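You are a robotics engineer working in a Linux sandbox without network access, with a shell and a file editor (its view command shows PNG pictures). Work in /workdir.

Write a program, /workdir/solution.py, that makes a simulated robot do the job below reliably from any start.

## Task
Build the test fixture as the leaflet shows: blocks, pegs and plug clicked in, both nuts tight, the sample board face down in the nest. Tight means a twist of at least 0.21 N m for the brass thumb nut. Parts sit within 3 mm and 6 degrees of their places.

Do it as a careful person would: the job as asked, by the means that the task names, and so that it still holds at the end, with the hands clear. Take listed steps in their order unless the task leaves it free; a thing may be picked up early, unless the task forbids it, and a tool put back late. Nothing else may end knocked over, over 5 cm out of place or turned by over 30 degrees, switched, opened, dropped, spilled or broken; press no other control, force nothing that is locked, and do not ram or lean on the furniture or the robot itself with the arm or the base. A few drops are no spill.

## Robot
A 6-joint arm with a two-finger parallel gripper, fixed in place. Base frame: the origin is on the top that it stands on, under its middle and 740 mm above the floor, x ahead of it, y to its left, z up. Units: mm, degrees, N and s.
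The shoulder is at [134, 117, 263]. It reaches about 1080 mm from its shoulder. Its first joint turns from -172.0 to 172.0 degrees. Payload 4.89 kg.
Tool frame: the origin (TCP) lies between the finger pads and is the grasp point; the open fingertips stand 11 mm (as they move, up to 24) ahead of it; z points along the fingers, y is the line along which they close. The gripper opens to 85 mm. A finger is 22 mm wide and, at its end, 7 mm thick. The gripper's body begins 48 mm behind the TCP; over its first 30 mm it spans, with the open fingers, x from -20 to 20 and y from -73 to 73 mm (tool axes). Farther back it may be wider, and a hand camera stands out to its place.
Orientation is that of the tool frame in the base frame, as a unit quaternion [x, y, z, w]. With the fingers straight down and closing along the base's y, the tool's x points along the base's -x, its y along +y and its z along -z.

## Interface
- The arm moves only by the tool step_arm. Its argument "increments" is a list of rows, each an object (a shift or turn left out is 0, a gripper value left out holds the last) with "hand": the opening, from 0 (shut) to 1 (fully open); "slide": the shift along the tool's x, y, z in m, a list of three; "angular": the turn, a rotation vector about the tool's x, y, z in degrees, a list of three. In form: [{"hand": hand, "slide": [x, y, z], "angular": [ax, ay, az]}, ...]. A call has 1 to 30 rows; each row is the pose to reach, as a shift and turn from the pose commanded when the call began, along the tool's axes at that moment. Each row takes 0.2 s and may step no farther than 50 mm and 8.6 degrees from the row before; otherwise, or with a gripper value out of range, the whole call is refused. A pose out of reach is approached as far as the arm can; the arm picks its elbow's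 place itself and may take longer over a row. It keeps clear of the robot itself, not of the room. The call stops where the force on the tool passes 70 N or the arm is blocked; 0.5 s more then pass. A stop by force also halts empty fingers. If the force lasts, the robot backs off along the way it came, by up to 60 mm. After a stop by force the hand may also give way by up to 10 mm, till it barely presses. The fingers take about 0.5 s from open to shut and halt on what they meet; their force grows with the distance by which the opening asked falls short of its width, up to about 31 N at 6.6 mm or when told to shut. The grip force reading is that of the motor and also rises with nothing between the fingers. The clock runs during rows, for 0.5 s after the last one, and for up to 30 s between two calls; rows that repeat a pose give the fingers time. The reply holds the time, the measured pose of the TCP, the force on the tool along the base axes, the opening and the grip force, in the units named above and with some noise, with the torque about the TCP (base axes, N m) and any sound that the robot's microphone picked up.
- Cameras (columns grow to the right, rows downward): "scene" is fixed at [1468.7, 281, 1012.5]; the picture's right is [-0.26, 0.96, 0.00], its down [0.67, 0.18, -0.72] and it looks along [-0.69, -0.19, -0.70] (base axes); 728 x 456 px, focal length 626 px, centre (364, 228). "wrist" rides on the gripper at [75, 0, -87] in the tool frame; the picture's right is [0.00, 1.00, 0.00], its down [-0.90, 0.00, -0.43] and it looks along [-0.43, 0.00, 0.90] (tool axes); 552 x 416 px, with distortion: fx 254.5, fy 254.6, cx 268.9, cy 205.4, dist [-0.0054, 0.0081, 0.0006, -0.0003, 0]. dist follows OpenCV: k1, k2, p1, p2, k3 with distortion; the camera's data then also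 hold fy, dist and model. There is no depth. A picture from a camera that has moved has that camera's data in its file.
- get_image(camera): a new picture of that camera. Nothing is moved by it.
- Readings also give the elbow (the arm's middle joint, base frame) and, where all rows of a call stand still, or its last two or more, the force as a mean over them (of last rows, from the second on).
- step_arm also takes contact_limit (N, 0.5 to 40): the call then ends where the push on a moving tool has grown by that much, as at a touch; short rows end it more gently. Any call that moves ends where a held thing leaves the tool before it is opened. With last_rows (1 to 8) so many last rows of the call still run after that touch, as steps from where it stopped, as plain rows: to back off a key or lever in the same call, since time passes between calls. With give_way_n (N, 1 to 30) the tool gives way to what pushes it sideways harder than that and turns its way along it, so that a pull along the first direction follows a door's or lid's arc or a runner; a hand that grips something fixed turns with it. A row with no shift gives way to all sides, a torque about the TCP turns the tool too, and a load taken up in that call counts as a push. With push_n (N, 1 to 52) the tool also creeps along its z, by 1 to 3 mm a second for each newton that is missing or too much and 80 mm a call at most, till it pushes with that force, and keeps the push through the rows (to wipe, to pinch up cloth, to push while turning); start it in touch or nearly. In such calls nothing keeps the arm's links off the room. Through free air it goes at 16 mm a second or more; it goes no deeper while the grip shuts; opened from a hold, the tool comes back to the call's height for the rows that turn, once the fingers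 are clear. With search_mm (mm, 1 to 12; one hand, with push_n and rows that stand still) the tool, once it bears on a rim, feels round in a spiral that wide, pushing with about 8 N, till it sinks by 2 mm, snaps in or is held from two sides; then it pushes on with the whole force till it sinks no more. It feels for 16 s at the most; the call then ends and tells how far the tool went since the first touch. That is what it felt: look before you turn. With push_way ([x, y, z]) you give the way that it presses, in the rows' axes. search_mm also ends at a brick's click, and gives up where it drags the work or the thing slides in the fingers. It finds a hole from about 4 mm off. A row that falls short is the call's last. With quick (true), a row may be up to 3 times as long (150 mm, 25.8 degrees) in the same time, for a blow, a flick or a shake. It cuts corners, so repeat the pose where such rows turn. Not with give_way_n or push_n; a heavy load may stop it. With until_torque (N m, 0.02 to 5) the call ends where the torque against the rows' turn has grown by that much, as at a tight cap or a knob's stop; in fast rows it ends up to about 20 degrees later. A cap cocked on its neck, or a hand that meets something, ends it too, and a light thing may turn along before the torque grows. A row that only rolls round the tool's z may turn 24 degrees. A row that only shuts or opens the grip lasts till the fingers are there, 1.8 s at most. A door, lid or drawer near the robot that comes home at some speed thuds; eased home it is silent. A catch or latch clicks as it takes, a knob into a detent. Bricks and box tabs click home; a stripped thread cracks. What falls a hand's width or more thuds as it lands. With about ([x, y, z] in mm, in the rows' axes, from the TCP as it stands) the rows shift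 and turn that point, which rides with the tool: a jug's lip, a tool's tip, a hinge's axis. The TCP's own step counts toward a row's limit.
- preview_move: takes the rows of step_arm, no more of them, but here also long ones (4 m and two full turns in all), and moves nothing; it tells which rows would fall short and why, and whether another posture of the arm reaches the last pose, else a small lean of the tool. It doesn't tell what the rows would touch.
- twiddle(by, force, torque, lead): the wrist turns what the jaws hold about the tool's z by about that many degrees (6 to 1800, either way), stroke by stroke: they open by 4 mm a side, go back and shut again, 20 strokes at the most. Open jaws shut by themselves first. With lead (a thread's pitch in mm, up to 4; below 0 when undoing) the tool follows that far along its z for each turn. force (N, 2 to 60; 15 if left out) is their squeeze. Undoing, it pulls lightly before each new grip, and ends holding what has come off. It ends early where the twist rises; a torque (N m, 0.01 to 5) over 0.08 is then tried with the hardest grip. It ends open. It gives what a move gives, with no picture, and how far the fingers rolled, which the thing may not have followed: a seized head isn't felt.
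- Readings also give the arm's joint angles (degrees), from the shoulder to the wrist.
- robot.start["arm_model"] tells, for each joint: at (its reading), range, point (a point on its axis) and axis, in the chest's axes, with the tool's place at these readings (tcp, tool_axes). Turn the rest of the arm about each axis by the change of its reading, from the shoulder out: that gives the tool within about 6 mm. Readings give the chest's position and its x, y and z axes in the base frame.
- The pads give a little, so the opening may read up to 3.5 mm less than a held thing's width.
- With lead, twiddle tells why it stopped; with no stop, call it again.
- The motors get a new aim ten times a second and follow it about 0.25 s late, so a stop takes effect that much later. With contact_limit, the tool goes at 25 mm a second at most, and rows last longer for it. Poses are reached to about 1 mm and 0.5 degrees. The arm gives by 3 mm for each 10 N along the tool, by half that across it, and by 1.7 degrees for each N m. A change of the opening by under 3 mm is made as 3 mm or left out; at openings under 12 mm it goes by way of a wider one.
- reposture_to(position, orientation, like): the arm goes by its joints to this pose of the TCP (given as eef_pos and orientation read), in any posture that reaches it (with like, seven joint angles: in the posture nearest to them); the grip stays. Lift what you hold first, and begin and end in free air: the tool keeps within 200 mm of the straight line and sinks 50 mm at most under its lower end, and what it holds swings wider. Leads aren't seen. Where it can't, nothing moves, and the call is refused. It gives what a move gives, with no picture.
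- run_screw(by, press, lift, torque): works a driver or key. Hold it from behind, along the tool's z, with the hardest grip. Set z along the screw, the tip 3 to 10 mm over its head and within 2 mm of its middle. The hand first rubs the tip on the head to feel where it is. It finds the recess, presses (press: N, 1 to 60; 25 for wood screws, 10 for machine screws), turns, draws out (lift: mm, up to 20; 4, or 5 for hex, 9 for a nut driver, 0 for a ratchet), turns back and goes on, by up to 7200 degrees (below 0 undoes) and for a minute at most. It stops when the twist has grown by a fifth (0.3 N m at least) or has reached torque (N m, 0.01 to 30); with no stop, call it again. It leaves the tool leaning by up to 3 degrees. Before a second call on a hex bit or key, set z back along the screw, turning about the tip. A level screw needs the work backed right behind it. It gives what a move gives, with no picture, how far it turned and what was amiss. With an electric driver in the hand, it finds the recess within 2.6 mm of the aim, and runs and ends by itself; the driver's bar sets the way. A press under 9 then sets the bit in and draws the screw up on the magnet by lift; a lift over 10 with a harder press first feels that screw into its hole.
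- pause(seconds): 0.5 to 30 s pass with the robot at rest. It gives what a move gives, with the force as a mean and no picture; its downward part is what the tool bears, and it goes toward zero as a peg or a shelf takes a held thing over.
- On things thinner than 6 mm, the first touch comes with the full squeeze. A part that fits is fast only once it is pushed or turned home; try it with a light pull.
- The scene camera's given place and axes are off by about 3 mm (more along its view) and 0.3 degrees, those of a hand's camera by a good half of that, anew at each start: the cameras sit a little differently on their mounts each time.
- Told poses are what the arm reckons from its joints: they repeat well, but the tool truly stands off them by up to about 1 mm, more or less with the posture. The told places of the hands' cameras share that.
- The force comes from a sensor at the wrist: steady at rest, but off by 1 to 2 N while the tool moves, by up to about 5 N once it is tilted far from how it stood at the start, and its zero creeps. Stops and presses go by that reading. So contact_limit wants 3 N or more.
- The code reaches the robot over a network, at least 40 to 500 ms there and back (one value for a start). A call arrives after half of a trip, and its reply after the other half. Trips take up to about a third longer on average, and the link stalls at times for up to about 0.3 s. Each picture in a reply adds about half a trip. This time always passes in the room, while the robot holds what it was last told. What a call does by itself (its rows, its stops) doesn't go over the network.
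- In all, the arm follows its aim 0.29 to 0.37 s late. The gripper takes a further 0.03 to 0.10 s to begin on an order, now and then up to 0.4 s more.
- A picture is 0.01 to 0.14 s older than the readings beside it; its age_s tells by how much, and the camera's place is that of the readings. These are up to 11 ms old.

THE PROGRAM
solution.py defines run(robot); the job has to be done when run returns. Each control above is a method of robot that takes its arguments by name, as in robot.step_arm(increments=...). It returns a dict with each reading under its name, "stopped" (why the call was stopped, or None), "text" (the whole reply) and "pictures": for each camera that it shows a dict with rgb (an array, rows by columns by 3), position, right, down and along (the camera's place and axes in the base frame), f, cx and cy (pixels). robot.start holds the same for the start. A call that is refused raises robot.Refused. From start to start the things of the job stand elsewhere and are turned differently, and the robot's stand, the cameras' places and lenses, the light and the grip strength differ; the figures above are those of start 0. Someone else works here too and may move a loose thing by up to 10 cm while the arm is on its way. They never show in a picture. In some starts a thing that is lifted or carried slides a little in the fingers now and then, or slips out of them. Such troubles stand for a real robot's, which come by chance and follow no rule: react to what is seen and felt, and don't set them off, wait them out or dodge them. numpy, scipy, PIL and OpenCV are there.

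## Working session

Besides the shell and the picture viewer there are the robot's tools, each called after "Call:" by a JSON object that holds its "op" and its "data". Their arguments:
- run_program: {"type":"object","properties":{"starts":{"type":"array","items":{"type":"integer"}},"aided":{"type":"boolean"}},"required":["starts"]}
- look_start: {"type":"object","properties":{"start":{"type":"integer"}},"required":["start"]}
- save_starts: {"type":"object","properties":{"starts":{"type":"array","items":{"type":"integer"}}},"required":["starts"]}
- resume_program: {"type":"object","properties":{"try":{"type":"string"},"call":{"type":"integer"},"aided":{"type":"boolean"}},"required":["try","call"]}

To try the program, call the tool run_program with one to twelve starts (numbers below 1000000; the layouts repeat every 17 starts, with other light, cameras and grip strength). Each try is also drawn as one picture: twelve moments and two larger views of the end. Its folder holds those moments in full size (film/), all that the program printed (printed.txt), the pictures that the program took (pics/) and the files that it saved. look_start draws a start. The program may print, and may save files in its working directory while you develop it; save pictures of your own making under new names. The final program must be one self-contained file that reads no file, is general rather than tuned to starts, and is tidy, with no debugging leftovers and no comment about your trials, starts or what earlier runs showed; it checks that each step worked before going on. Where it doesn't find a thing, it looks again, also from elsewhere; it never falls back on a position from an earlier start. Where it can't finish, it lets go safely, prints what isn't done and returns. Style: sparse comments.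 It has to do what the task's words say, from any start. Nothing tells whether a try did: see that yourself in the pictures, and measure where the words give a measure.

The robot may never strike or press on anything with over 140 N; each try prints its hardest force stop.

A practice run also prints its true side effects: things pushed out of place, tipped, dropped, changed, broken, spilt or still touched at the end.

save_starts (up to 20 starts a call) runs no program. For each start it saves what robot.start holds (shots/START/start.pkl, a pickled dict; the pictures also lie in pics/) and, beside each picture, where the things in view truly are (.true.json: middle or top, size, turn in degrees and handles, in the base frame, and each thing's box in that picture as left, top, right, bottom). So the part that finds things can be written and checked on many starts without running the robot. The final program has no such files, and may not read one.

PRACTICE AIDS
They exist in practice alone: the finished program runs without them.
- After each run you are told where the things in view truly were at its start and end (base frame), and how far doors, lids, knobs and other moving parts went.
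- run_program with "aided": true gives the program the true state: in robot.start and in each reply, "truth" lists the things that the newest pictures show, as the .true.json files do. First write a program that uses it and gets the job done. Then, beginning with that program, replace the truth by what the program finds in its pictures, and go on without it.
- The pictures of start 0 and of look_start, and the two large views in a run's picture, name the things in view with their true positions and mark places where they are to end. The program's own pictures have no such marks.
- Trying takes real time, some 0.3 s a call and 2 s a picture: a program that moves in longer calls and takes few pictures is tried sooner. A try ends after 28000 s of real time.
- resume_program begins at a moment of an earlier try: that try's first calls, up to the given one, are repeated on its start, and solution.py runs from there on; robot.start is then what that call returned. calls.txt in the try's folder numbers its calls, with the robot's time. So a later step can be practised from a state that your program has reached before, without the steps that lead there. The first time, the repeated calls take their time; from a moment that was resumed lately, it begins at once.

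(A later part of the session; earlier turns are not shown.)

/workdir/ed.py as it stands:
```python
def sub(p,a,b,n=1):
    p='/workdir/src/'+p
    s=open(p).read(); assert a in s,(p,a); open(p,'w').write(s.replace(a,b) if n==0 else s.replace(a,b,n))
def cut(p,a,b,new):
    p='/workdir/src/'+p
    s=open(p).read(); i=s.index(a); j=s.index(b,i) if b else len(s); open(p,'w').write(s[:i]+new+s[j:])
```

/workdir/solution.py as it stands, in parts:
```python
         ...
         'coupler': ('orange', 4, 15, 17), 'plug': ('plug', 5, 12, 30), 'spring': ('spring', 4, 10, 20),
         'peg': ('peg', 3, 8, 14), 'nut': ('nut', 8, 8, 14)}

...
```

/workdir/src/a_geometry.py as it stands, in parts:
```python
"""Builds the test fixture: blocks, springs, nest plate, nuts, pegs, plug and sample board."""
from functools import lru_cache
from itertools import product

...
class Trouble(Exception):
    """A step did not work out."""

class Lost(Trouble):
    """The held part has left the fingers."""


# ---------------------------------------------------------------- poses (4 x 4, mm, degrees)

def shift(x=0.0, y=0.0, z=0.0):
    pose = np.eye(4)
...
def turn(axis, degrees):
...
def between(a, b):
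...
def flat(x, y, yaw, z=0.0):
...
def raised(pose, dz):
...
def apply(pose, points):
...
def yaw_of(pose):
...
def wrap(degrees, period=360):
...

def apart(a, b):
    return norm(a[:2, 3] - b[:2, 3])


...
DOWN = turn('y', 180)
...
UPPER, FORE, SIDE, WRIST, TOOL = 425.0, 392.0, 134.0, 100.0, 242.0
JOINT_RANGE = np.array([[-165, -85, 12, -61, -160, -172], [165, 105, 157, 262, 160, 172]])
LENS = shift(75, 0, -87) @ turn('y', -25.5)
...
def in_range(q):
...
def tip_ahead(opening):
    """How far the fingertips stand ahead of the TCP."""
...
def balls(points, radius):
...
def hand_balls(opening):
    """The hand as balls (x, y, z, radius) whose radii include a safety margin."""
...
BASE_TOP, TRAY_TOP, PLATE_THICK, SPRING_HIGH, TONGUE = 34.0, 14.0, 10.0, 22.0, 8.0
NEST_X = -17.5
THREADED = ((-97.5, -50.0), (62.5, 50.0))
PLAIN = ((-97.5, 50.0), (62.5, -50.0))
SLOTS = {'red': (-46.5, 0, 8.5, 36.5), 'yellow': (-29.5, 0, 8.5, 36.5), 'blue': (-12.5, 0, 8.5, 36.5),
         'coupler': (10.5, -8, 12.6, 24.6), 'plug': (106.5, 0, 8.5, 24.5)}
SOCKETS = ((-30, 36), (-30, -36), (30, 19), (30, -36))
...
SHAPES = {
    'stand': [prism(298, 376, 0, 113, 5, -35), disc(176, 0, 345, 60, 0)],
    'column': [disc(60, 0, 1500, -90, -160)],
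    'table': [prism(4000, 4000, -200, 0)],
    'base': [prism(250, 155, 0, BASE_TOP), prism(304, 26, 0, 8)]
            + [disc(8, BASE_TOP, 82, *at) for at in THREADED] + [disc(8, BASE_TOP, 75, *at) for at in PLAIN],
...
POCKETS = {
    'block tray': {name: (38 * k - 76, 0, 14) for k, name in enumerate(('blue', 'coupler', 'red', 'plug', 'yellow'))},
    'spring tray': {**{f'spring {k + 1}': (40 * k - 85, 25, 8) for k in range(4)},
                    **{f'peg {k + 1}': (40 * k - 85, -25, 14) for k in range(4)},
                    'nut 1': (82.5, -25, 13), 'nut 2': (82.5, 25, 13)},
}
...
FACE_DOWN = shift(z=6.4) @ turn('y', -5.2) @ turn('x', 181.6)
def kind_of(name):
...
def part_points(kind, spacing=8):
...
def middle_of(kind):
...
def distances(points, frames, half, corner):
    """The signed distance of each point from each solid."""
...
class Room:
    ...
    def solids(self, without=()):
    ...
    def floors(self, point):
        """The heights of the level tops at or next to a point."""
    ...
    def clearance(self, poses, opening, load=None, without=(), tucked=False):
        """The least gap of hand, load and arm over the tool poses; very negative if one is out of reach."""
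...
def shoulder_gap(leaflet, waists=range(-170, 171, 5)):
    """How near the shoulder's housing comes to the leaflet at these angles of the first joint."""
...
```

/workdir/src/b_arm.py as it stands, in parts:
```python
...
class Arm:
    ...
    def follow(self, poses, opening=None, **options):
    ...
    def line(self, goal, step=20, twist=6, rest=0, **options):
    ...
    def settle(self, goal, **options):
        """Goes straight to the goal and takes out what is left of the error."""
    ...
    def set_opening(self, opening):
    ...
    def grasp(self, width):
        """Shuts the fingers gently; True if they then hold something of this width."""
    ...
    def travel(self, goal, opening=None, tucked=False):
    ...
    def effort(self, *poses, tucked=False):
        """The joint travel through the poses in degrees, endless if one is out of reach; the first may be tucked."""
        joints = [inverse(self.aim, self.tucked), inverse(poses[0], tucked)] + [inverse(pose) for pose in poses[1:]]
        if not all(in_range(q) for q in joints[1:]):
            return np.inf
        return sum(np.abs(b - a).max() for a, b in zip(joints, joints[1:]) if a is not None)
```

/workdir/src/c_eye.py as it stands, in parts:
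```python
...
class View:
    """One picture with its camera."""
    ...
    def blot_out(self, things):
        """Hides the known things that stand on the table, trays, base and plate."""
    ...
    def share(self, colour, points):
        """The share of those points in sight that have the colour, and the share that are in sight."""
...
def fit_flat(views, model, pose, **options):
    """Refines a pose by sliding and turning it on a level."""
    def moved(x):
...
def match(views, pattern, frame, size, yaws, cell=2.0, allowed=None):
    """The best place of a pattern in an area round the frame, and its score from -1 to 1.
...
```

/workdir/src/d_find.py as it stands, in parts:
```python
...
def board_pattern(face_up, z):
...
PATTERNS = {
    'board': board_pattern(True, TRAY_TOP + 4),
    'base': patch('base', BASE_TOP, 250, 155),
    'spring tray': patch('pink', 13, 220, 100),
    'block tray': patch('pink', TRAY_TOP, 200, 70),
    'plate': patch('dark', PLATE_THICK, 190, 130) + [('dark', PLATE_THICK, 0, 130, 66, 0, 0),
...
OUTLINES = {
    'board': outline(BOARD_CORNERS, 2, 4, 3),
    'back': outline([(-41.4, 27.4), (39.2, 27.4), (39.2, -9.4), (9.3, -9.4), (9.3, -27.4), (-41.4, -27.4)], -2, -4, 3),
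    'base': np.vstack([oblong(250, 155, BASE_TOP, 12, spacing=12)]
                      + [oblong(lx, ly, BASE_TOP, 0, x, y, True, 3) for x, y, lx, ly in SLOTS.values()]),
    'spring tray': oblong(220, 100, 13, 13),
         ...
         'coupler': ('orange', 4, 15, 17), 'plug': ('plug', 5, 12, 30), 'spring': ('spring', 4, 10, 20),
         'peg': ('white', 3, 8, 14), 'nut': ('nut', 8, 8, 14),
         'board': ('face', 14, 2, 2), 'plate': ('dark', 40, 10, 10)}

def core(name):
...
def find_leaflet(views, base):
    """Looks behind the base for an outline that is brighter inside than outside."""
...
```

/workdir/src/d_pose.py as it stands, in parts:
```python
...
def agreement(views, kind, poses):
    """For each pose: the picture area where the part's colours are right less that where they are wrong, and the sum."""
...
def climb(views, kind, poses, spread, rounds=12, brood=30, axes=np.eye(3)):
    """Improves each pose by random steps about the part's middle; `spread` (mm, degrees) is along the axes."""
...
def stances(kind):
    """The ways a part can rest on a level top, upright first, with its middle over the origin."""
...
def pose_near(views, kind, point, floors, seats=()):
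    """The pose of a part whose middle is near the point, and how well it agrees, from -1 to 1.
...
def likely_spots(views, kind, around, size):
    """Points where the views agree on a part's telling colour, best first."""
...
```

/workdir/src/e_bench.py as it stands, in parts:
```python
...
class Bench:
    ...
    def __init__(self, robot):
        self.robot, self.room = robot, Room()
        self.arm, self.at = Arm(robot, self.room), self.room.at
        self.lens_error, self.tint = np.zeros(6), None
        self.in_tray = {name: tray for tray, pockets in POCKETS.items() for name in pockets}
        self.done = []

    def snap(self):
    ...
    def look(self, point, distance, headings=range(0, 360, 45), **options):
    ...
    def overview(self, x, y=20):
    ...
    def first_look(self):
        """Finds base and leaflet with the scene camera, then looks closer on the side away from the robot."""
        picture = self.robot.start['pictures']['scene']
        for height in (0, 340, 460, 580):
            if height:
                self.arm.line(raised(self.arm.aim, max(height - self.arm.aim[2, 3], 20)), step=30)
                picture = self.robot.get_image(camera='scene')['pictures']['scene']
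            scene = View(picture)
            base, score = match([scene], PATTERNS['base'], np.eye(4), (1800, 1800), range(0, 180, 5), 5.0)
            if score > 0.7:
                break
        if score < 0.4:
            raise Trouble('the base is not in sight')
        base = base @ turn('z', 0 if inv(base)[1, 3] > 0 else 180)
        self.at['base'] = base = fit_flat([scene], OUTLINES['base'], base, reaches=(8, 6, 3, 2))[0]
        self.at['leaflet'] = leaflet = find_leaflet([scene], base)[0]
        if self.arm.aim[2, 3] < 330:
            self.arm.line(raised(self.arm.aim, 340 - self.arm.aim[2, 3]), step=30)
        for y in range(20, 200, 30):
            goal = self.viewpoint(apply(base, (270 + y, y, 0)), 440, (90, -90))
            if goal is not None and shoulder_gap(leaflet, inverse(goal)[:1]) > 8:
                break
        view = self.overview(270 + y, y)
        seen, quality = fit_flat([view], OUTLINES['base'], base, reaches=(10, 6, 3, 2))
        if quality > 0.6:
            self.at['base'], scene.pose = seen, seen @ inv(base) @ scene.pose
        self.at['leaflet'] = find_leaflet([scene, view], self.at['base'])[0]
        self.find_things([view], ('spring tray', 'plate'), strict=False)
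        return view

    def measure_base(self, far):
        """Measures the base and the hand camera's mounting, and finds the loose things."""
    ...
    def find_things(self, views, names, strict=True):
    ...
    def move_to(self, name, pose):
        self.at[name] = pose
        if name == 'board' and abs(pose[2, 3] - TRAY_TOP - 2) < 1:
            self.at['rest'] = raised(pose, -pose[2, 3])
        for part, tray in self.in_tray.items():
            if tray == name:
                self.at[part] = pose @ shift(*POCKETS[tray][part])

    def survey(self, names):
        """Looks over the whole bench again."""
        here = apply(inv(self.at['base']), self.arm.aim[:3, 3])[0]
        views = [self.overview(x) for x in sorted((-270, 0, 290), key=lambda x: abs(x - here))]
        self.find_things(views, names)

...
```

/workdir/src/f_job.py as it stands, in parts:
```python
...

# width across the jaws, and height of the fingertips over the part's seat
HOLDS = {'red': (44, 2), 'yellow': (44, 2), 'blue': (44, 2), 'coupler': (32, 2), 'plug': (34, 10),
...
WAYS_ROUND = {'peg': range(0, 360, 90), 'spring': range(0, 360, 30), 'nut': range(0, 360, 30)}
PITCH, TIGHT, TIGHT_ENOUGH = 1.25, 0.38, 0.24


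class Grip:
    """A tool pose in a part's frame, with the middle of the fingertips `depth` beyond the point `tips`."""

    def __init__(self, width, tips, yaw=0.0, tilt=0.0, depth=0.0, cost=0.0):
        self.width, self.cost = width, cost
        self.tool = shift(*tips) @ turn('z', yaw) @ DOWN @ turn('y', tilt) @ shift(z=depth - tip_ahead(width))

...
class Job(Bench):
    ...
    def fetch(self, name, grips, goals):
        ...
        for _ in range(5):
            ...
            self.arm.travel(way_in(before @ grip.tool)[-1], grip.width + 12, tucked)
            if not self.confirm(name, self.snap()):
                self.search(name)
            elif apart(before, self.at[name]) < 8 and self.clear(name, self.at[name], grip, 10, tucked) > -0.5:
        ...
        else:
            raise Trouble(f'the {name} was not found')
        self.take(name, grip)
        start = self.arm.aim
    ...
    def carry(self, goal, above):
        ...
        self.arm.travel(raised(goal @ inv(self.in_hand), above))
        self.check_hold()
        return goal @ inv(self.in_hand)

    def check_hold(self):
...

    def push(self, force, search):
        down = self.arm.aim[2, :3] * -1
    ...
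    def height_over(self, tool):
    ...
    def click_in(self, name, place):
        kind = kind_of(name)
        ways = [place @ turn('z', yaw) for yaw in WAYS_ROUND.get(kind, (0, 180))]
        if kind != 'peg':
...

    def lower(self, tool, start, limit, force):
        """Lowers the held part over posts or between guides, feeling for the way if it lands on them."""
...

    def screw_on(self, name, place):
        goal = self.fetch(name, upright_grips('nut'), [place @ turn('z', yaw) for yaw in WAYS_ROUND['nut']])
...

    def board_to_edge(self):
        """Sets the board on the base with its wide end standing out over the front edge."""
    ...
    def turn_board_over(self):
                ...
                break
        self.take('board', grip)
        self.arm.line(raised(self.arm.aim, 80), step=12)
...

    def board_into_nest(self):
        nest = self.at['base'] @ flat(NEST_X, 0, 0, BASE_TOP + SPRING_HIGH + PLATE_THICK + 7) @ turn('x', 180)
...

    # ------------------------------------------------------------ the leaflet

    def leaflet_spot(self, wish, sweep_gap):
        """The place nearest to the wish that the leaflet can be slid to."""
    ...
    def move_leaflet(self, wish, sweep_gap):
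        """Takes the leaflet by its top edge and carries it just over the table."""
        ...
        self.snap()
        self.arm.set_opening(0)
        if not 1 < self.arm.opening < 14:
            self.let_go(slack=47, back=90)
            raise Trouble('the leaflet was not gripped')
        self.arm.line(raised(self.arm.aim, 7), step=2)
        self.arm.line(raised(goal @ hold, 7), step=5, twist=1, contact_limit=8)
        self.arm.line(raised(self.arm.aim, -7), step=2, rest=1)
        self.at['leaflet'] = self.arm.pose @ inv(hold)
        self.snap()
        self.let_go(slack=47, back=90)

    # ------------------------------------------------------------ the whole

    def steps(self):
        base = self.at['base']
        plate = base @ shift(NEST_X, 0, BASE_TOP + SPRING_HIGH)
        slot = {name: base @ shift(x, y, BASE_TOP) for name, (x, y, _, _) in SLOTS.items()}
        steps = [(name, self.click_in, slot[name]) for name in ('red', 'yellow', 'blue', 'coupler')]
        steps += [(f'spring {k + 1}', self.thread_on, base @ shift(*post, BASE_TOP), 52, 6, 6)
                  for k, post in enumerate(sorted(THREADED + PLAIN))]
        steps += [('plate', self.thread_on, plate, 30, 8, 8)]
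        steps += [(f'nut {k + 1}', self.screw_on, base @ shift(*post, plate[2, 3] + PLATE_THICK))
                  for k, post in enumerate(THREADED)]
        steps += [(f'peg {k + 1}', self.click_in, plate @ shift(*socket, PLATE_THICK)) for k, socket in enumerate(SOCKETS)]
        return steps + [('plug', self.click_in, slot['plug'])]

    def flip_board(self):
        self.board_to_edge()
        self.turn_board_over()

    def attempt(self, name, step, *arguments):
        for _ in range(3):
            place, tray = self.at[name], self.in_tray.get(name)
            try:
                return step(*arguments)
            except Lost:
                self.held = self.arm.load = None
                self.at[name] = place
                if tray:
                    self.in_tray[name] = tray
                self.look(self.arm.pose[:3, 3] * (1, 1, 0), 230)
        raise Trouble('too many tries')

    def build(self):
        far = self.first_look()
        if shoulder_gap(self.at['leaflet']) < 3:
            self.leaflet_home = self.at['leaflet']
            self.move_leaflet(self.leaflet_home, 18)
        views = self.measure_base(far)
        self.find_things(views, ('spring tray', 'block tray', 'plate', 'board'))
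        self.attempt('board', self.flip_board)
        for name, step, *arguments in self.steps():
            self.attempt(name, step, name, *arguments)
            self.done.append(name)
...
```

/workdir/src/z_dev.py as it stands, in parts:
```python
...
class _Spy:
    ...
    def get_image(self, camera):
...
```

View /workdir/v/a.png

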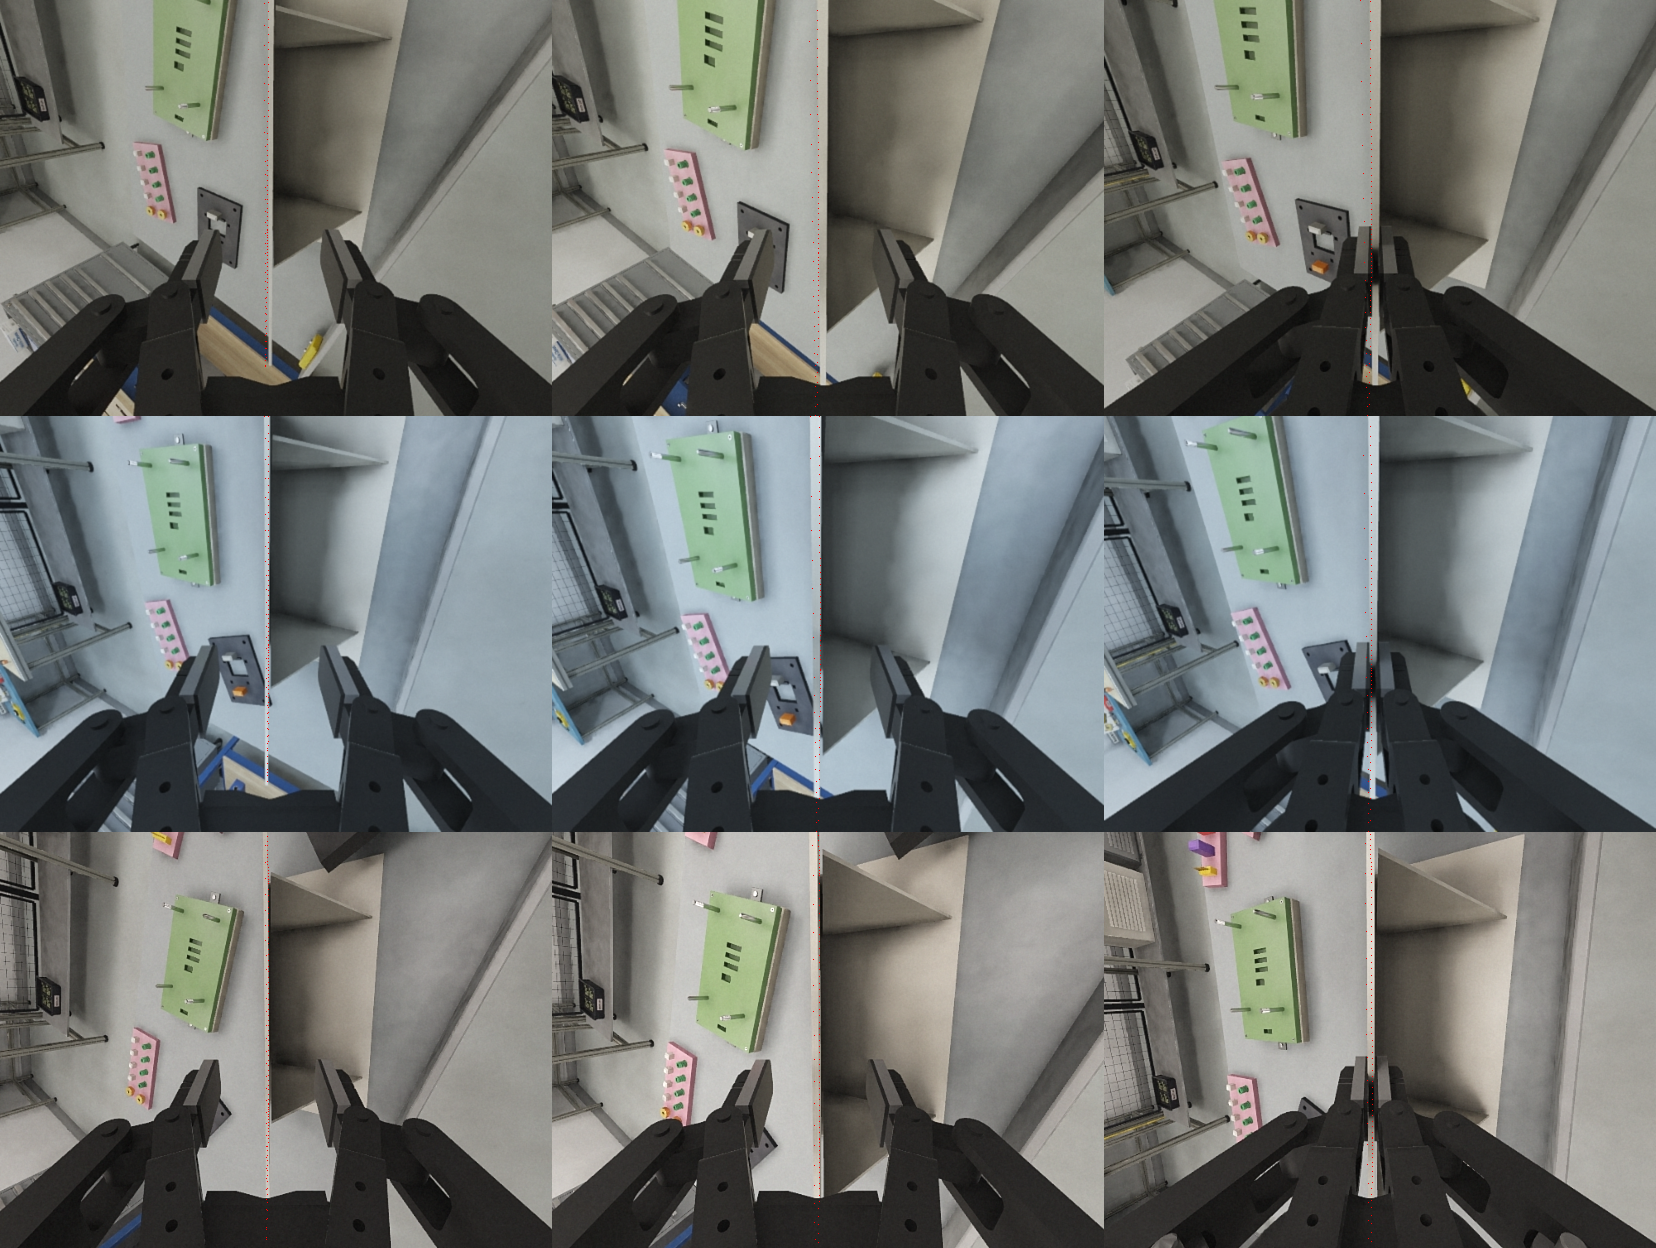

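```bash
cd /workdir && grep -h "push<screw_on\|settle<screw_on" runs/02[235]_*/log.txt | cut -c1-230 | head -8; python - <<'E'
from ed import *
sub('a_geometry.py','''class Lost(Trouble):
    """The held part has left the fingers."""
''','''class Lost(Trouble):
    """A part has left the fingers, or is not where it was."""


class Cramped(Trouble):
    """A part cannot be taken as it lies."""
''')
sub('a_geometry.py',"from functools import lru_cache\n","from contextlib import suppress\nfrom functools import lru_cache\n")
sub('a_geometry.py',"JOINT_RANGE = np.array([[-165, -85, 12,","JOINT_RANGE = np.array([[-165, -85, 6,")
sub('a_geometry.py',"def apart(a, b):",'''def slant(a, b):
    """The angle between the ways that are up for a thing in two poses."""
    return np.degrees(np.arccos(np.clip(a[2, :3] @ b[2, :3], -1, 1)))


def apart(a, b):''')
sub('b_arm.py',"""        if not all(in_range(q) for q in joints[1:]):
""","""        if not all(in_range(q) and q[2] > 24 for q in joints[1:]):
""")
sub('b_arm.py','endless if one is out of reach; the first may be tucked.','endless at or near full stretch; the first may be tucked.')
sub('d_find.py',"""'nut': ('nut', 8, 8, 14),
         'board': ('face', 14, 2, 2), 'plate': ('dark', 40, 10, 10)}""","'nut': ('nut', 8, 8, 14)}")
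sub('e_bench.py',"""        self.lens_error, self.tint = np.zeros(6), None
""","""        self.lens_error, self.tint, self.scene_pose = np.zeros(6), None, None
""")
sub('e_bench.py',"        self.done = []\n","")
sub('e_bench.py',"""        self.at['leaflet'] = find_leaflet([scene, view], self.at['base'])[0]
""","""        self.at['leaflet'], self.scene_pose = find_leaflet([scene, view], self.at['base'])[0], scene.pose
""")
cut('e_bench.py',"    def survey(self",None,'''    def survey(self):
        """Views of the whole bench."""
        here, views = apply(inv(self.at['base']), self.arm.aim[:3, 3])[0], []
        for x in sorted((-270, 0, 290), key=lambda x: abs(x - here)):
            with suppress(Trouble):
                views.append(self.overview(x))
        return views

    def see_leaflet(self):
        scene = View(self.robot.get_image(camera='scene')['pictures']['scene'])
        scene.pose = self.scene_pose
        pose, quality = find_leaflet([scene], self.at['base'])
        if quality > 0.55 and apart(pose, self.at['leaflet']) > 12:
            self.at['leaflet'] = pose

    def confirm(self, name, view):
        """Corrects a part's pose from a close view; False if it is not where it was."""
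        kind, thing = kind_of(name), self.in_tray.get(name, name)
        if thing in OUTLINES:
            pose, quality = fit_flat([view], self.outline_of(thing), self.at[thing], reaches=(8, 4, 2, 2))
            if quality < 0.5 or apart(pose, self.at[thing]) > 20:
                return False
            self.move_to(thing, pose)
        if thing == 'spring tray':
            view.blot_out({other: pose for other, pose in self.at.items() if other != name})
            seen = climb([view], kind, self.at[name][None], np.array((2, 2, 0, 0, 0, 0)))[0][0]
            self.move_to(thing, shift(*(seen - self.at[name])[:2, 3]) @ self.at[thing])
        if thing != name:
            return view.share('pink', apply(self.at[name], core(name)))[0] < 0.4
        right, whole = agreement([view], kind, self.at[name][None])
        return name in OUTLINES or right[0] > 0 or whole[0] < 100

    def outline_of(self, name):
        return OUTLINES['back' if name == 'board' and self.at[name][2, 2] < 0 else name]

    def look_round(self, point, distance):
        """Slanting views of a point from up to three sides."""
        views = {}
        for tilts, heading in product(((-25,), (-10, 0), (10, 20)), (90, -30, -150, -90, 30, 150)):
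            if len(views) < 3 and heading not in views:
                with suppress(Trouble):
                    views[heading] = self.look(point, distance, (heading,), tilts=tilts)
        return list(views.values())

    def spots(self, name, views, around, size):
        """The points at which a part may be, best first."""
        if name not in OUTLINES:
            points = likely_spots(views, kind_of(name), around, size)
        else:
            patterns = [PATTERNS[name]] + [board_pattern(up, z) for up in (True, False) for z in (6, 36) if name == 'board']
            found = [match(views, pattern, shift(*around[:2]), (2 * size, 2 * size), range(0, 360, 10), 3.0)
                     for pattern in patterns]
            points = [apply(pose, middle_of(name) + (0, 0, 10))
                      for pose, score in sorted(found, key=lambda entry: -entry[1])[:3] if score > 0.25]
        return [point for point in points if -225 < apply(inv(self.at['base']), point)[1] < 330]

    def locate(self, name, last, goal):
        """Looks for a part that has fallen or been moved: round the point where it last was, then everywhere."""
        kind = kind_of(name)
        for around, size in ((last, 130), (self.at['base'][:3, 3], 600)):
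            views = self.look_round(around, 200) if around is last else self.survey()
            self.follow_supports(views, around is not last)
            for view in views:
                view.blot_out(self.at)
            for point in self.spots(name, views, around, size):
                close = views if around is last and norm((point - last)[:2]) < 30 else self.look_round(point, 180)
                if len(close) > 1 and self.identify(name, close, point, goal):
                    return
        raise Trouble(f'the {name} cannot be found')

    def follow_supports(self, views, anywhere):
        """Notices whether the trays have been moved."""
        if anywhere:
            self.find_things(views, POCKETS, strict=False)

    def identify(self, name, views, point, goal):
        """Notes how a part lies near the point, if it is there."""
        kind = kind_of(name)
        for view in views:
            view.blot_out(self.at)
        pockets = {tray: self.at[tray] @ shift(*POCKETS[tray][name]) for tray in POCKETS if name in POCKETS[tray]}
        seats = [seat for seat in (*pockets.values(), goal) if norm(seat[:2, 3] - point[:2]) < 25]
        pose, quality = pose_near(views, kind, point, self.room.floors(point), seats)
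        if quality < 0.3:
            return False
        self.at[name] = pose
        if name in OUTLINES:
            self.at[name], quality = fit_flat(views, self.outline_of(name), pose)
            if quality < 0.3:
                del self.at[name]
                return False
        for tray, seat in pockets.items():
            if self.sits(name, seat):
                self.at[name], self.in_tray[name] = seat, tray
        return True

    def sits(self, name, place):
        kind, pose = kind_of(name), self.at[name]
        period = {'spring': 1, 'nut': 1, 'peg': 90, 'plate': 360, 'board': 360}.get(kind, 180)
        return (norm(apply(pose, middle_of(kind)) - apply(place, middle_of(kind))) < 3 and slant(pose, place) < 6
                and abs(wrap(yaw_of(pose) - yaw_of(place), period)) < 6)
''')
sub('e_bench.py',"""            self.follow_supports(views, around is not last)
""","""            if around is not last:
                self.find_things(views, POCKETS, strict=False)
""")
cut('e_bench.py',"    def follow_supports","    def identify","")
sub('e_bench.py',"        kind = kind_of(name)\n        for around, size","        for around, size")
sub('e_bench.py',"""        if name == 'board' and abs(pose[2, 3] - TRAY_TOP - 2) < 1:
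""","""        if name == 'board' and 'rest' not in self.at:
""")
E
cat > src/f_hand.py <<'E'


# ---------------------------------------------------------------- taking and putting down

# width across the jaws, and height of the fingertips over the part's seat
HOLDS = {'red': (44, 2), 'yellow': (44, 2), 'blue': (44, 2), 'coupler': (32, 2), 'plug': (34, 10),
         'peg': (14, 2), 'spring': (16, 9), 'nut': (27.5, 4), 'plate': (14, 16)}
WAYS_ROUND = {'peg': range(0, 360, 90), 'spring': range(0, 360, 30), 'nut': range(0, 360, 30)}


class Grip:
    """A tool pose in a part's frame, with the middle of the fingertips `depth` beyond the point `tips`."""

    def __init__(self, width, tips, yaw=0.0, tilt=0.0, depth=0.0, cost=0.0, aside=0.0):
        self.width, self.cost = width, cost
        self.tool = shift(*tips) @ turn('z', yaw) @ DOWN @ turn('y', tilt) @ shift(aside, 0, depth - tip_ahead(width))

    def suits(self, pose):
        """Whether the hand comes from above and stays over the table for a part in this pose."""
        tool, hand = pose @ self.tool, hand_balls(round(self.width))
        return tool[2, 2] < -0.45 and abs(tool[2, 1]) < 0.6 and (hand[:, :3] @ tool[2, :3] + tool[2, 3] - hand[:, 3]).min() > 0.7


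def upright_grips(kind):
    """The ways to take an upright part from above."""
    width, height = HOLDS[kind]
    if kind == 'plate':
        return [Grip(width, (-50, 0, height), yaw, tilt, cost=abs(tilt))
                for yaw in (90, -90) for tilt in (0, 10, -10, 20, -20)]
    offsets = (0,) if kind in ('spring', 'nut') else (0, 1.2, -1.2, 2.4, -2.4)
    tilts = (0,) if kind == 'nut' else (0, 8, -8, 16, -16, 25, -25)
    return [Grip(width, apply(turn('z', yaw), (offset, 0, height + 11 * abs(np.sin(np.radians(tilt))))), yaw, tilt,
                 cost=abs(tilt) + abs(offset))
            for yaw, offset, tilt in product(WAYS_ROUND.get(kind, (0, 180)), offsets, tilts)]


def board_grips():
    """Across the board's wide part, or from its label end to its notch where it stands out over the rest."""
    across = [Grip(56, (x, 0, 0), yaw, tilt, depth, abs(wrap(tilt, 180)) / 5 + abs(x + 27) / 4 + 2 * (6 - depth))
              for x, yaw, tilt, depth in product((-27, -15, -3), (0, 180), range(-180, 180, 10), (6, 4, 2.5, 1))]
    along = [Grip(51.5, (-16.3, -21, -1), 90 * side, -tilt * side, cost=5 + tilt / 5)
             for side in (1, -1) for tilt in (15, 22, 30, 38)]
    points = part_points('board')
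    return [grip for grip in across + along if apply(inv(grip.tool), points)[:, 2].min() > -42]


@lru_cache(maxsize=None)
def all_grips(kind):
    """The ways to take a part by its body from any side."""
    if kind in ('plate', 'board'):
        return board_grips() if kind == 'board' else upright_grips(kind)
    _, _, z0, z1, lx, ly, round_ = SHAPES[kind][0]
    ways = product(range(0, 360, 30 if round_ else 90), range(0, 360, 10), (5, 3, 1, -1), (0, 3, -3, 6, -6, 8, -8))
    return [Grip(lx if yaw % 180 else ly, (0, 0, (z0 + z1) / 2), yaw, tilt, depth, abs(aside) / 3 - depth, aside)
            for yaw, tilt, depth, aside in ways]


def way_in(tool, length=70):
    return [tool @ shift(z=-back) for back in (0, length / 4, length / 2, length)]


class Hand(Bench):
    """Takes parts, carries them and puts them down."""

    def __init__(self, robot):
        super().__init__(robot)
        self.held = self.grip = self.in_hand = self.taken_from = None

    def plan(self, name, grips, goals):
        """The cheapest grip that is clear at the part and at one of the goals, that goal, and the wrist's posture."""
        place = self.at[name]
        options = [(grip.cost + 30 * tucked + self.arm.effort(place @ grip.tool, tucked=tucked) / 100, grip, tucked)
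                   for grip, tucked in product(grips, (False, True))]
        best, choice = -0.5, None
        for _, grip, tucked in sorted((option for option in options if option[0] < np.inf), key=lambda option: option[0]):
            at_part = self.clear(name, place, grip, 10, tucked, best)
            if at_part <= best + 0.1:
                continue
            efforts = np.array([self.arm.effort(place @ grip.tool, goal @ grip.tool, tucked=tucked) for goal in goals])
            for k in np.argsort(efforts)[:min(16, np.isfinite(efforts).sum())]:
                gap = min(at_part, self.clear(name, goals[k], grip, 6, least=best))
                if gap > best + 0.1:
                    best, choice = gap, (grip, goals[k], tucked)
                if gap > 0.8:
                    return choice
        if choice is None:
            raise Cramped(f'no room to take the {name}')
        return choice

    def clear(self, name, place, grip, slack, tucked=False, least=-0.5):
        """The hand's least gap on its way to a part and up with it; stops early below `least`."""
        tool = place @ grip.tool
        gap = self.room.clearance([tool], grip.width + slack, None, (name,), tucked)
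        if gap <= least:
            return gap
        return min(gap, self.room.clearance(way_in(tool)[1:], grip.width + slack, None, (name,), tucked),
                   self.room.clearance([tool, raised(tool, 70)], grip.width, None, (name,), tucked))

    def fetch(self, name, grips, goals):
        """Looks at a part from close by, takes it and lifts it; returns the goal that suits the grip."""
        for _ in range(5):
            grip, goal, tucked = self.plan(name, grips, goals)
            before = self.at[name]
            self.arm.travel(way_in(before @ grip.tool)[-1], grip.width + 12, tucked)
            if not self.confirm(name, self.snap()):
                if name in self.in_tray:
                    self.find_things(self.survey(), [self.in_tray[name]])
                if apart(before, self.at[name]) < 4:
                    raise Lost(f'the {name} is not where it was')
            elif apart(before, self.at[name]) < 8 and self.clear(name, self.at[name], grip, 10, tucked) > -0.5:
                break
        else:
            raise Lost(f'the {name} does not stay in one place')
        self.take(name, grip)
        start = self.arm.aim
        self.arm.follow([raised(start, dz) for dz in (3, 6, 10, 14, 20, 30, 45, 60, 70)])
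        return goal

    def take(self, name, grip):
        tool = self.at[name] @ grip.tool
        self.arm.line(tool @ shift(z=-32), opening=grip.width + 10)
        self.arm.settle(tool, contact_limit=8)
        if not self.arm.grasp(grip.width):
            self.arm.set_opening(max(self.arm.opening, grip.width) + 10)
            raise Lost(f'the {name} was not gripped')
        off = between(tool, self.arm.pose)
        self.held, self.grip, self.taken_from = name, grip, self.at.pop(name)
        self.in_hand = inv(grip.tool @ shift(off[0], 0, off[2]) @ turn('y', off[4]))
        self.arm.load = balls(apply(self.in_hand, part_points(kind_of(name))), 0)
        self.in_tray.pop(name, None)

    def let_go(self, place=None, slack=10, back=70):
        if self.held:
            self.at[self.held] = self.arm.pose @ self.in_hand if place is None else place
        self.held = self.arm.load = None
        self.arm.set_opening(self.arm.opening + slack)
        self.back_off(back)

    def back_off(self, length):
        start = self.arm.aim
        self.arm.follow([start @ shift(z=-length * share) for share in (0.05, 0.12, 0.25, 0.45, 0.7, 1)])

    def carry(self, goal, above):
        """Brings the held part over its goal; returns the tool's pose for the part at the goal."""
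        tool = goal @ inv(self.in_hand)
        self.arm.travel(raised(tool, above))
        return tool

    def set_down(self, goal):
        tool = self.carry(goal, 30)
        if not self.arm.line(raised(tool, 10), step=5, contact_limit=6):
            self.arm.line(raised(tool, -8), step=2, contact_limit=4)
        self.let_go(goal)

    def free_places(self, name, stance):
        """Poses for a part in this stance on bare table; one on its side has its top to the table's edge."""
        kind, base = kind_of(name), self.at['base']
        radius = norm(apply(stance, part_points(kind))[:, :2], axis=1).max()
        grid = np.array(list(product(range(-330, 331, 30), range(-140, 86, 25), [10.0])))
        room = distances(apply(base, grid), *self.room.solids(('table', name))).min(axis=0) - radius
        merit = np.where(room > 12, np.minimum(room, 55) - norm(grid[:, :2] - (0, -125), axis=1) / 12, -np.inf)
        top, places = stance[:2, 2], []
        yaws = range(0, 360, 30) if norm(top) < 0.5 else np.arange(-130, -49, 20) - np.degrees(np.arctan2(*top[::-1]))
        while len(places) < 4 * len(yaws) and merit.max() > -np.inf:
            spot = grid[np.argmax(merit)]
            places += [base @ flat(*spot[:2], yaw) @ stance for yaw in yaws]
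            merit[norm(grid - spot, axis=1) < 70] = -np.inf
        return places

    def put_aside(self):
        """Sets the held part down on a free spot, or else where it came from."""
        name = self.held
        stance = min(stances(kind_of(name)), key=lambda stance: slant(stance, self.taken_from))
        places = sorted(self.free_places(name, stance), key=lambda place: self.arm.effort(place @ self.grip.tool))
        self.set_down(next((place for place in places if self.clear(name, place, self.grip, 10) > 0), self.taken_from))

    def regrasp(self, name, wanted):
        """Moves a part to a free spot, in the first of the wanted stances that one grip can give it."""
        grips = [grip for grip in all_grips(kind_of(name)) if grip.suits(self.at[name])]
        for stance in wanted:
            with suppress(Cramped):
                suited = [grip for grip in grips if grip.suits(stance)]
                return self.set_down(self.fetch(name, suited, self.free_places(name, stance)))
        raise Cramped(f'no room to take the {name}')
E
python - <<'E'
from ed import *
s=open('/workdir/src/f_job.py').read()
import os
open('/workdir/src/g_job.py','w').write(s); os.remove('/workdir/src/f_job.py')
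cut('g_job.py',"# width across the jaws","    def push(self",'''PITCH, TIGHT, TIGHT_ENOUGH = 1.25, 0.38, 0.24


class Job(Hand):
    def __init__(self, robot):
        super().__init__(robot)
        self.leaflet_home, self.done = None, []

''')
cut('g_job.py',"    def lower(self","    def screw_on",'''    def lower(self, goal, start, enough, force):
        """Lowers the held part over posts or between guides, feeling for the way if it lands on them."""
        name, tool = self.held, self.carry(goal, start + 15)
        self.arm.line(raised(tool, start), step=5, rest=1, contact_limit=force)
        for search in (2, 3, 5, 0):
            self.arm.line(shift(*self.arm.aim[:2, 3] - tool[:2, 3], -3) @ tool, step=4, contact_limit=force)
            if self.height_over(tool) < enough:
                self.let_go(goal, 8)
                if not (self.confirm(name, self.snap()) and self.sits(name, goal)):
                    raise Lost(f'the {name} does not sit in its place')
                return
            if search:
                self.push(max(force, 5), search)
        self.arm.line(raised(self.arm.aim, start + 15 - self.height_over(tool)), step=5)
        raise Trouble(f'the {name} did not go down')

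    def thread_on(self, name, place, *lowering):
        """Lowers a spring or the plate over the posts."""
        kind = kind_of(name)
        ways = [place @ turn('z', yaw) for yaw in WAYS_ROUND.get(kind, (0,))]
        self.lower(self.fetch(name, upright_grips(kind), ways), *lowering)

''')
cut('g_job.py',"    def board_to_edge","        self.take('board', grip)",'''    def flip_board(self, name, edge):
        """Sets the board on the base with its wide end over the front edge, and turns it over from there."""
        grips = [grip for grip in all_grips(name) if grip.suits(self.at[name]) and grip.suits(edge)]
        self.set_down(raised(self.fetch(name, grips, [raised(edge, 7)]), -7))
        grip = Grip(56, (-28, 0, 0), 180, 76, 11)
        for _ in range(3):
            before = self.at[name]
            self.arm.travel(before @ grip.tool @ shift(z=-45), 68)
            if not self.confirm(name, self.snap()):
                raise Lost('the board is not at the edge')
            if apart(before, self.at[name]) < 5:
                break
''')
sub('g_job.py',"self.take('board', grip)","self.take(name, grip)")
sub('g_job.py',"        self.check_hold()\n","",0)
cut('g_job.py',"    def board_into_nest","    # ------------------------------------------------------------ the leaflet",'''    def lay_in_nest(self, name, nest):
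        grips = [Grip(56, (-3, 0, 0), yaw, 180 + tilt, depth, abs(tilt) / 10 - depth)
                 for yaw, tilt, depth in product((0, 180), (5, -5, 20, -20), (4.5, 4, 3.5, 3, 2))]
        self.lower(self.fetch(name, grips, [nest]), 22, 5.5, 3)

''')
sub('g_job.py',"        self.snap()\n","",0)
cut('g_job.py',"        self.arm.set_opening(0)","    # ------------------------------------------------------------ the whole",'''        self.arm.set_opening(0)
        if 1 < self.arm.opening < 14:
            for target, options in ((raised(self.arm.aim, 7), {'step': 2}),
                                    (raised(goal @ hold, 7), {'step': 5, 'twist': 1, 'contact_limit': 8})):
                if self.arm.opening > 1:
                    self.arm.line(target, **options)
            self.arm.line(raised(self.arm.aim, (place @ hold - self.arm.aim)[2, 3]), step=2, rest=1)
            self.at['leaflet'] = self.arm.pose @ inv(hold)
        self.let_go(slack=47, back=90)

    def clear_leaflet(self):
        """Moves the leaflet back a little where the arm's shoulder would brush it."""
        for _ in range(4):
            if shoulder_gap(self.at['leaflet']) > 3:
                return
            if self.leaflet_home is None:
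                self.leaflet_home = self.at['leaflet']
            self.move_leaflet(self.leaflet_home, 18)
            self.see_leaflet()
        raise Trouble('the leaflet stays in the way')

    def return_leaflet(self):
        for _ in range(3 * (self.leaflet_home is not None)):
            self.see_leaflet()
            if apart(self.at['leaflet'], self.leaflet_spot(self.leaflet_home, -99)) < 10:
                return
            self.move_leaflet(self.leaflet_home, -99)

''')
cut('g_job.py',"    def steps(self",None,'''    def steps(self):
        """The leaflet's steps in order: the part, how it is fitted, and its place."""
        base = self.at['base']
        plate = base @ shift(NEST_X, 0, BASE_TOP + SPRING_HIGH)
        slot = {name: base @ shift(x, y, BASE_TOP) for name, (x, y, _, _) in SLOTS.items()}
        steps = [(name, self.click_in, slot[name]) for name in ('red', 'yellow', 'blue', 'coupler')]
        steps += [(f'spring {k + 1}', self.thread_on, base @ shift(*post, BASE_TOP), 57, 8, 6)
                  for k, post in enumerate(sorted(THREADED + PLAIN))]
        steps += [('plate', self.thread_on, plate, 40, 9, 8)]
        steps += [(f'nut {k + 1}', self.screw_on, base @ shift(*post, plate[2, 3] + PLATE_THICK))
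                  for k, post in enumerate(THREADED)]
        steps += [(f'peg {k + 1}', self.click_in, plate @ shift(*socket, PLATE_THICK)) for k, socket in enumerate(SOCKETS)]
        return steps + [('plug', self.click_in, slot['plug']),
                        ('board', self.lay_in_nest, plate @ shift(z=PLATE_THICK + 7) @ turn('x', 180))]

    def attempt(self, name, step, place, *arguments):
        """Does a step. Where it goes wrong, puts the part down or finds it, sets it right and tries again."""
        kind, cramped, last = kind_of(name), False, None
        for _ in range(10):
            try:
                if self.held:
                    self.put_aside()
                    last = self.forget(name)
                if name not in self.at:
                    self.locate(name, last, place)
                wanted = [FACE_DOWN] if name == 'board' else stances(kind)
                if step in (self.thread_on, self.lay_in_nest) and self.sits(name, place):
                    return
                if step == self.flip_board and self.at[name][2, 2] < -0.3:
                    if slant(self.at[name], FACE_DOWN) < 1:
                        return
                elif step == self.flip_board or not cramped and slant(self.at[name], wanted[0]) < 1:
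                    return step(name, place, *arguments)
                self.regrasp(name, wanted)
                cramped, last = False, self.forget(name)
            except Cramped:
                if cramped:
                    last = self.forget(name)
                cramped = not cramped
            except Trouble as trouble:
                if isinstance(trouble, Lost) and self.held:
                    self.held = self.arm.load = None
                    last = apply(self.arm.pose @ self.in_hand, middle_of(kind)) * (1, 1, 0) + (0, 0, 15)
                elif not self.held and name in self.at:
                    last = self.forget(name)
                if not self.held and self.arm.aim[2, 3] < 130:
                    self.back_off(50)
        raise Trouble(f'the {name} could not be fitted')

    def forget(self, name):
        """Takes a part off the map; returns where its middle was."""
        self.in_tray.pop(name, None)
        return apply(self.at.pop(name), middle_of(kind_of(name)))

    def build(self):
        far = self.first_look()
        self.clear_leaflet()
        views = self.measure_base(far)
        self.find_things(views, ('spring tray', 'block tray', 'plate', 'board'))
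        self.attempt('board', self.flip_board, self.at['base'] @ flat(NEST_X, -65.5, 90, BASE_TOP + 2))
        for name, *step in self.steps():
            self.attempt(name, *step)
            self.done.append(name)

    def leave(self):
        """Puts down what is still held, moves the hand clear and puts the leaflet back."""
        if self.held:
            with suppress(Trouble):
                self.put_aside()
        if self.held or self.arm.aim[2, 3] < 130:
            self.let_go()
        self.return_leaflet()


def run(robot):
    job = Job(robot)
    for part in (job.build, job.leave):
        try:
            part()
        except (Trouble, robot.Refused) as trouble:
            print(f'Stopped: {trouble}.')
    missing = [name for name in (*POCKETS['block tray'], *POCKETS['spring tray'], 'plate', 'board') if name not in job.done]
    print('Not fitted: ' + ', '.join(missing) if missing else 'The fixture is built.')
''')
E
sed -n 1,75p src/g_job.py
```

```text
219 t463 settle<screw_on 3 {'contact_limit': 8} [431.9, -21.4, 114.6] F [0.4, -0.3, -1.0] tq [0.0, 0.06, -0.03] o 28.1 
220 t465 settle<screw_on 2  [431.1, -21.6, 113.0] F [-0.4, 0.4, -0.8] tq [-0.1, -0.05, -0.02] o 28.1 
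221 t471 push<screw_on 3 {'push_n': 6, 'search_mm': 2} [430.9, -22.0, 101.5] F [-0.1, 0.1, 0.5] tq [-0.05, 0.0, -0.02] o 28.1 the tool went since the first touch: [-0.1, -0.3, -0.3]; stopped in row 3: it sank and bears again, or i
188 t450 settle<screw_on 3 {'contact_limit': 8} [429.6, -19.0, 114.4] F [0.3, 0.1, -1.8] tq [0.0, 0.04, 0.02] o 28.0 g 31.1 
189 t451 settle<screw_on 2  [430.1, -20.8, 113.1] F [0.5, 0.0, -2.0] tq [0.0, 0.1, 0.01] o 28.0 g 31.2 
190 t457 push<screw_on 3 {'push_n': 6, 'search_mm': 2} [430.3, -20.5, 101.3] F [0.0, -0.4, -0.3] tq [-0.03, 0.06, 0.02] o 28.0 g 31.0 the tool went since the first touch: [0.0, 0.1, -0.1]; stopped in row 3: it sank and bears again
231 t568 settle<screw_on 3 {'contact_limit': 8} [473.7, 162.2, 113.1] F [-0.6, 0.4, -2.1] tq [-0.04, -0.07, 0.04] o 28.0 g 30.7 
232 t575 push<screw_on 3 {'push_n': 6, 'search_mm': 2} [473.2, 163.1, 101.3] F [1.5, 1.5, -0.3] tq [-0.1, 0.08, 0.03] o 28.0 g 31.0 the tool went since the first touch: [-0.1, 0.0, 0.0]; stopped in row 3: it sank and bears again, 


# ---------------------------------------------------------------- the job

PITCH, TIGHT, TIGHT_ENOUGH = 1.25, 0.38, 0.24


class Job(Hand):
    def __init__(self, robot):
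        super().__init__(robot)
        self.leaflet_home, self.done = None, []

    def push(self, force, search):
        down = self.arm.aim[2, :3] * -1
        options = {'push_way': down.tolist()} if down[2] < 0.999 else {}
        if search:
            options['search_mm'] = search
        self.arm.call([self.arm.aim] * 3, push_n=force, **options)

    def height_over(self, tool):
        return self.arm.pose[2, 3] - tool[2, 3]

    def click_in(self, name, place):
        kind = kind_of(name)
        ways = [place @ turn('z', yaw) for yaw in WAYS_ROUND.get(kind, (0, 180))]
        if kind != 'peg':
            ways = [min(ways, key=lambda way: abs(wrap(yaw_of(way) - yaw_of(self.at[name]))))]
        goal = self.fetch(name, upright_grips(kind), ways)
        for search, force in ((3, 30), (5, 36), (7, 42)):
            tool = self.carry(goal, 30)
            self.arm.settle(raised(tool, TONGUE + 7), contact_limit=10)
            self.push(force, search)
            if self.arm.heard('snap') and self.height_over(tool) < 7:
                self.let_go(goal, 6)
                return
            self.arm.line(raised(self.arm.aim, 25), step=5)
        raise Trouble(f'the {name} did not click in')

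    def lower(self, goal, start, enough, force):
        """Lowers the held part over posts or between guides, feeling for the way if it lands on them."""
        name, tool = self.held, self.carry(goal, start + 15)
        self.arm.line(raised(tool, start), step=5, rest=1, contact_limit=force)
        for search in (2, 3, 5, 0):
            self.arm.line(shift(*self.arm.aim[:2, 3] - tool[:2, 3], -3) @ tool, step=4, contact_limit=force)
            if self.height_over(tool) < enough:
                self.let_go(goal, 8)
                if not (self.confirm(name, self.snap()) and self.sits(name, goal)):
                    raise Lost(f'the {name} does not sit in its place')
                return
            if search:
                self.push(max(force, 5), search)
        self.arm.line(raised(self.arm.aim, start + 15 - self.height_over(tool)), step=5)
        raise Trouble(f'the {name} did not go down')

    def thread_on(self, name, place, *lowering):
        """Lowers a spring or the plate over the posts."""
        kind = kind_of(name)
        ways = [place @ turn('z', yaw) for yaw in WAYS_ROUND.get(kind, (0,))]
        self.lower(self.fetch(name, upright_grips(kind), ways), *lowering)

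    def screw_on(self, name, place):
        goal = self.fetch(name, upright_grips('nut'), [place @ turn('z', yaw) for yaw in WAYS_ROUND['nut']])
        tool = self.carry(goal, 35)
        self.arm.settle(raised(tool, 19), contact_limit=8)
        self.push(6, 2)
        height = self.height_over(tool)
        if height > 13:
            raise Trouble(f'the {name} did not find its post')
        self.at[name], self.held, self.arm.load = goal, None, None
        seated = flat(*self.arm.pose[:2, 3], 0, tool[2, 3]) @ DOWN
        self.tighten(name, seated @ turn('z', -inverse(seated)[5]), height)
        self.let_go()

    def tighten(self, name, seated, height):
        """Turns the gripped nut down in strokes; `seated` is the tool on the tight nut, its last joint at 0."""
```

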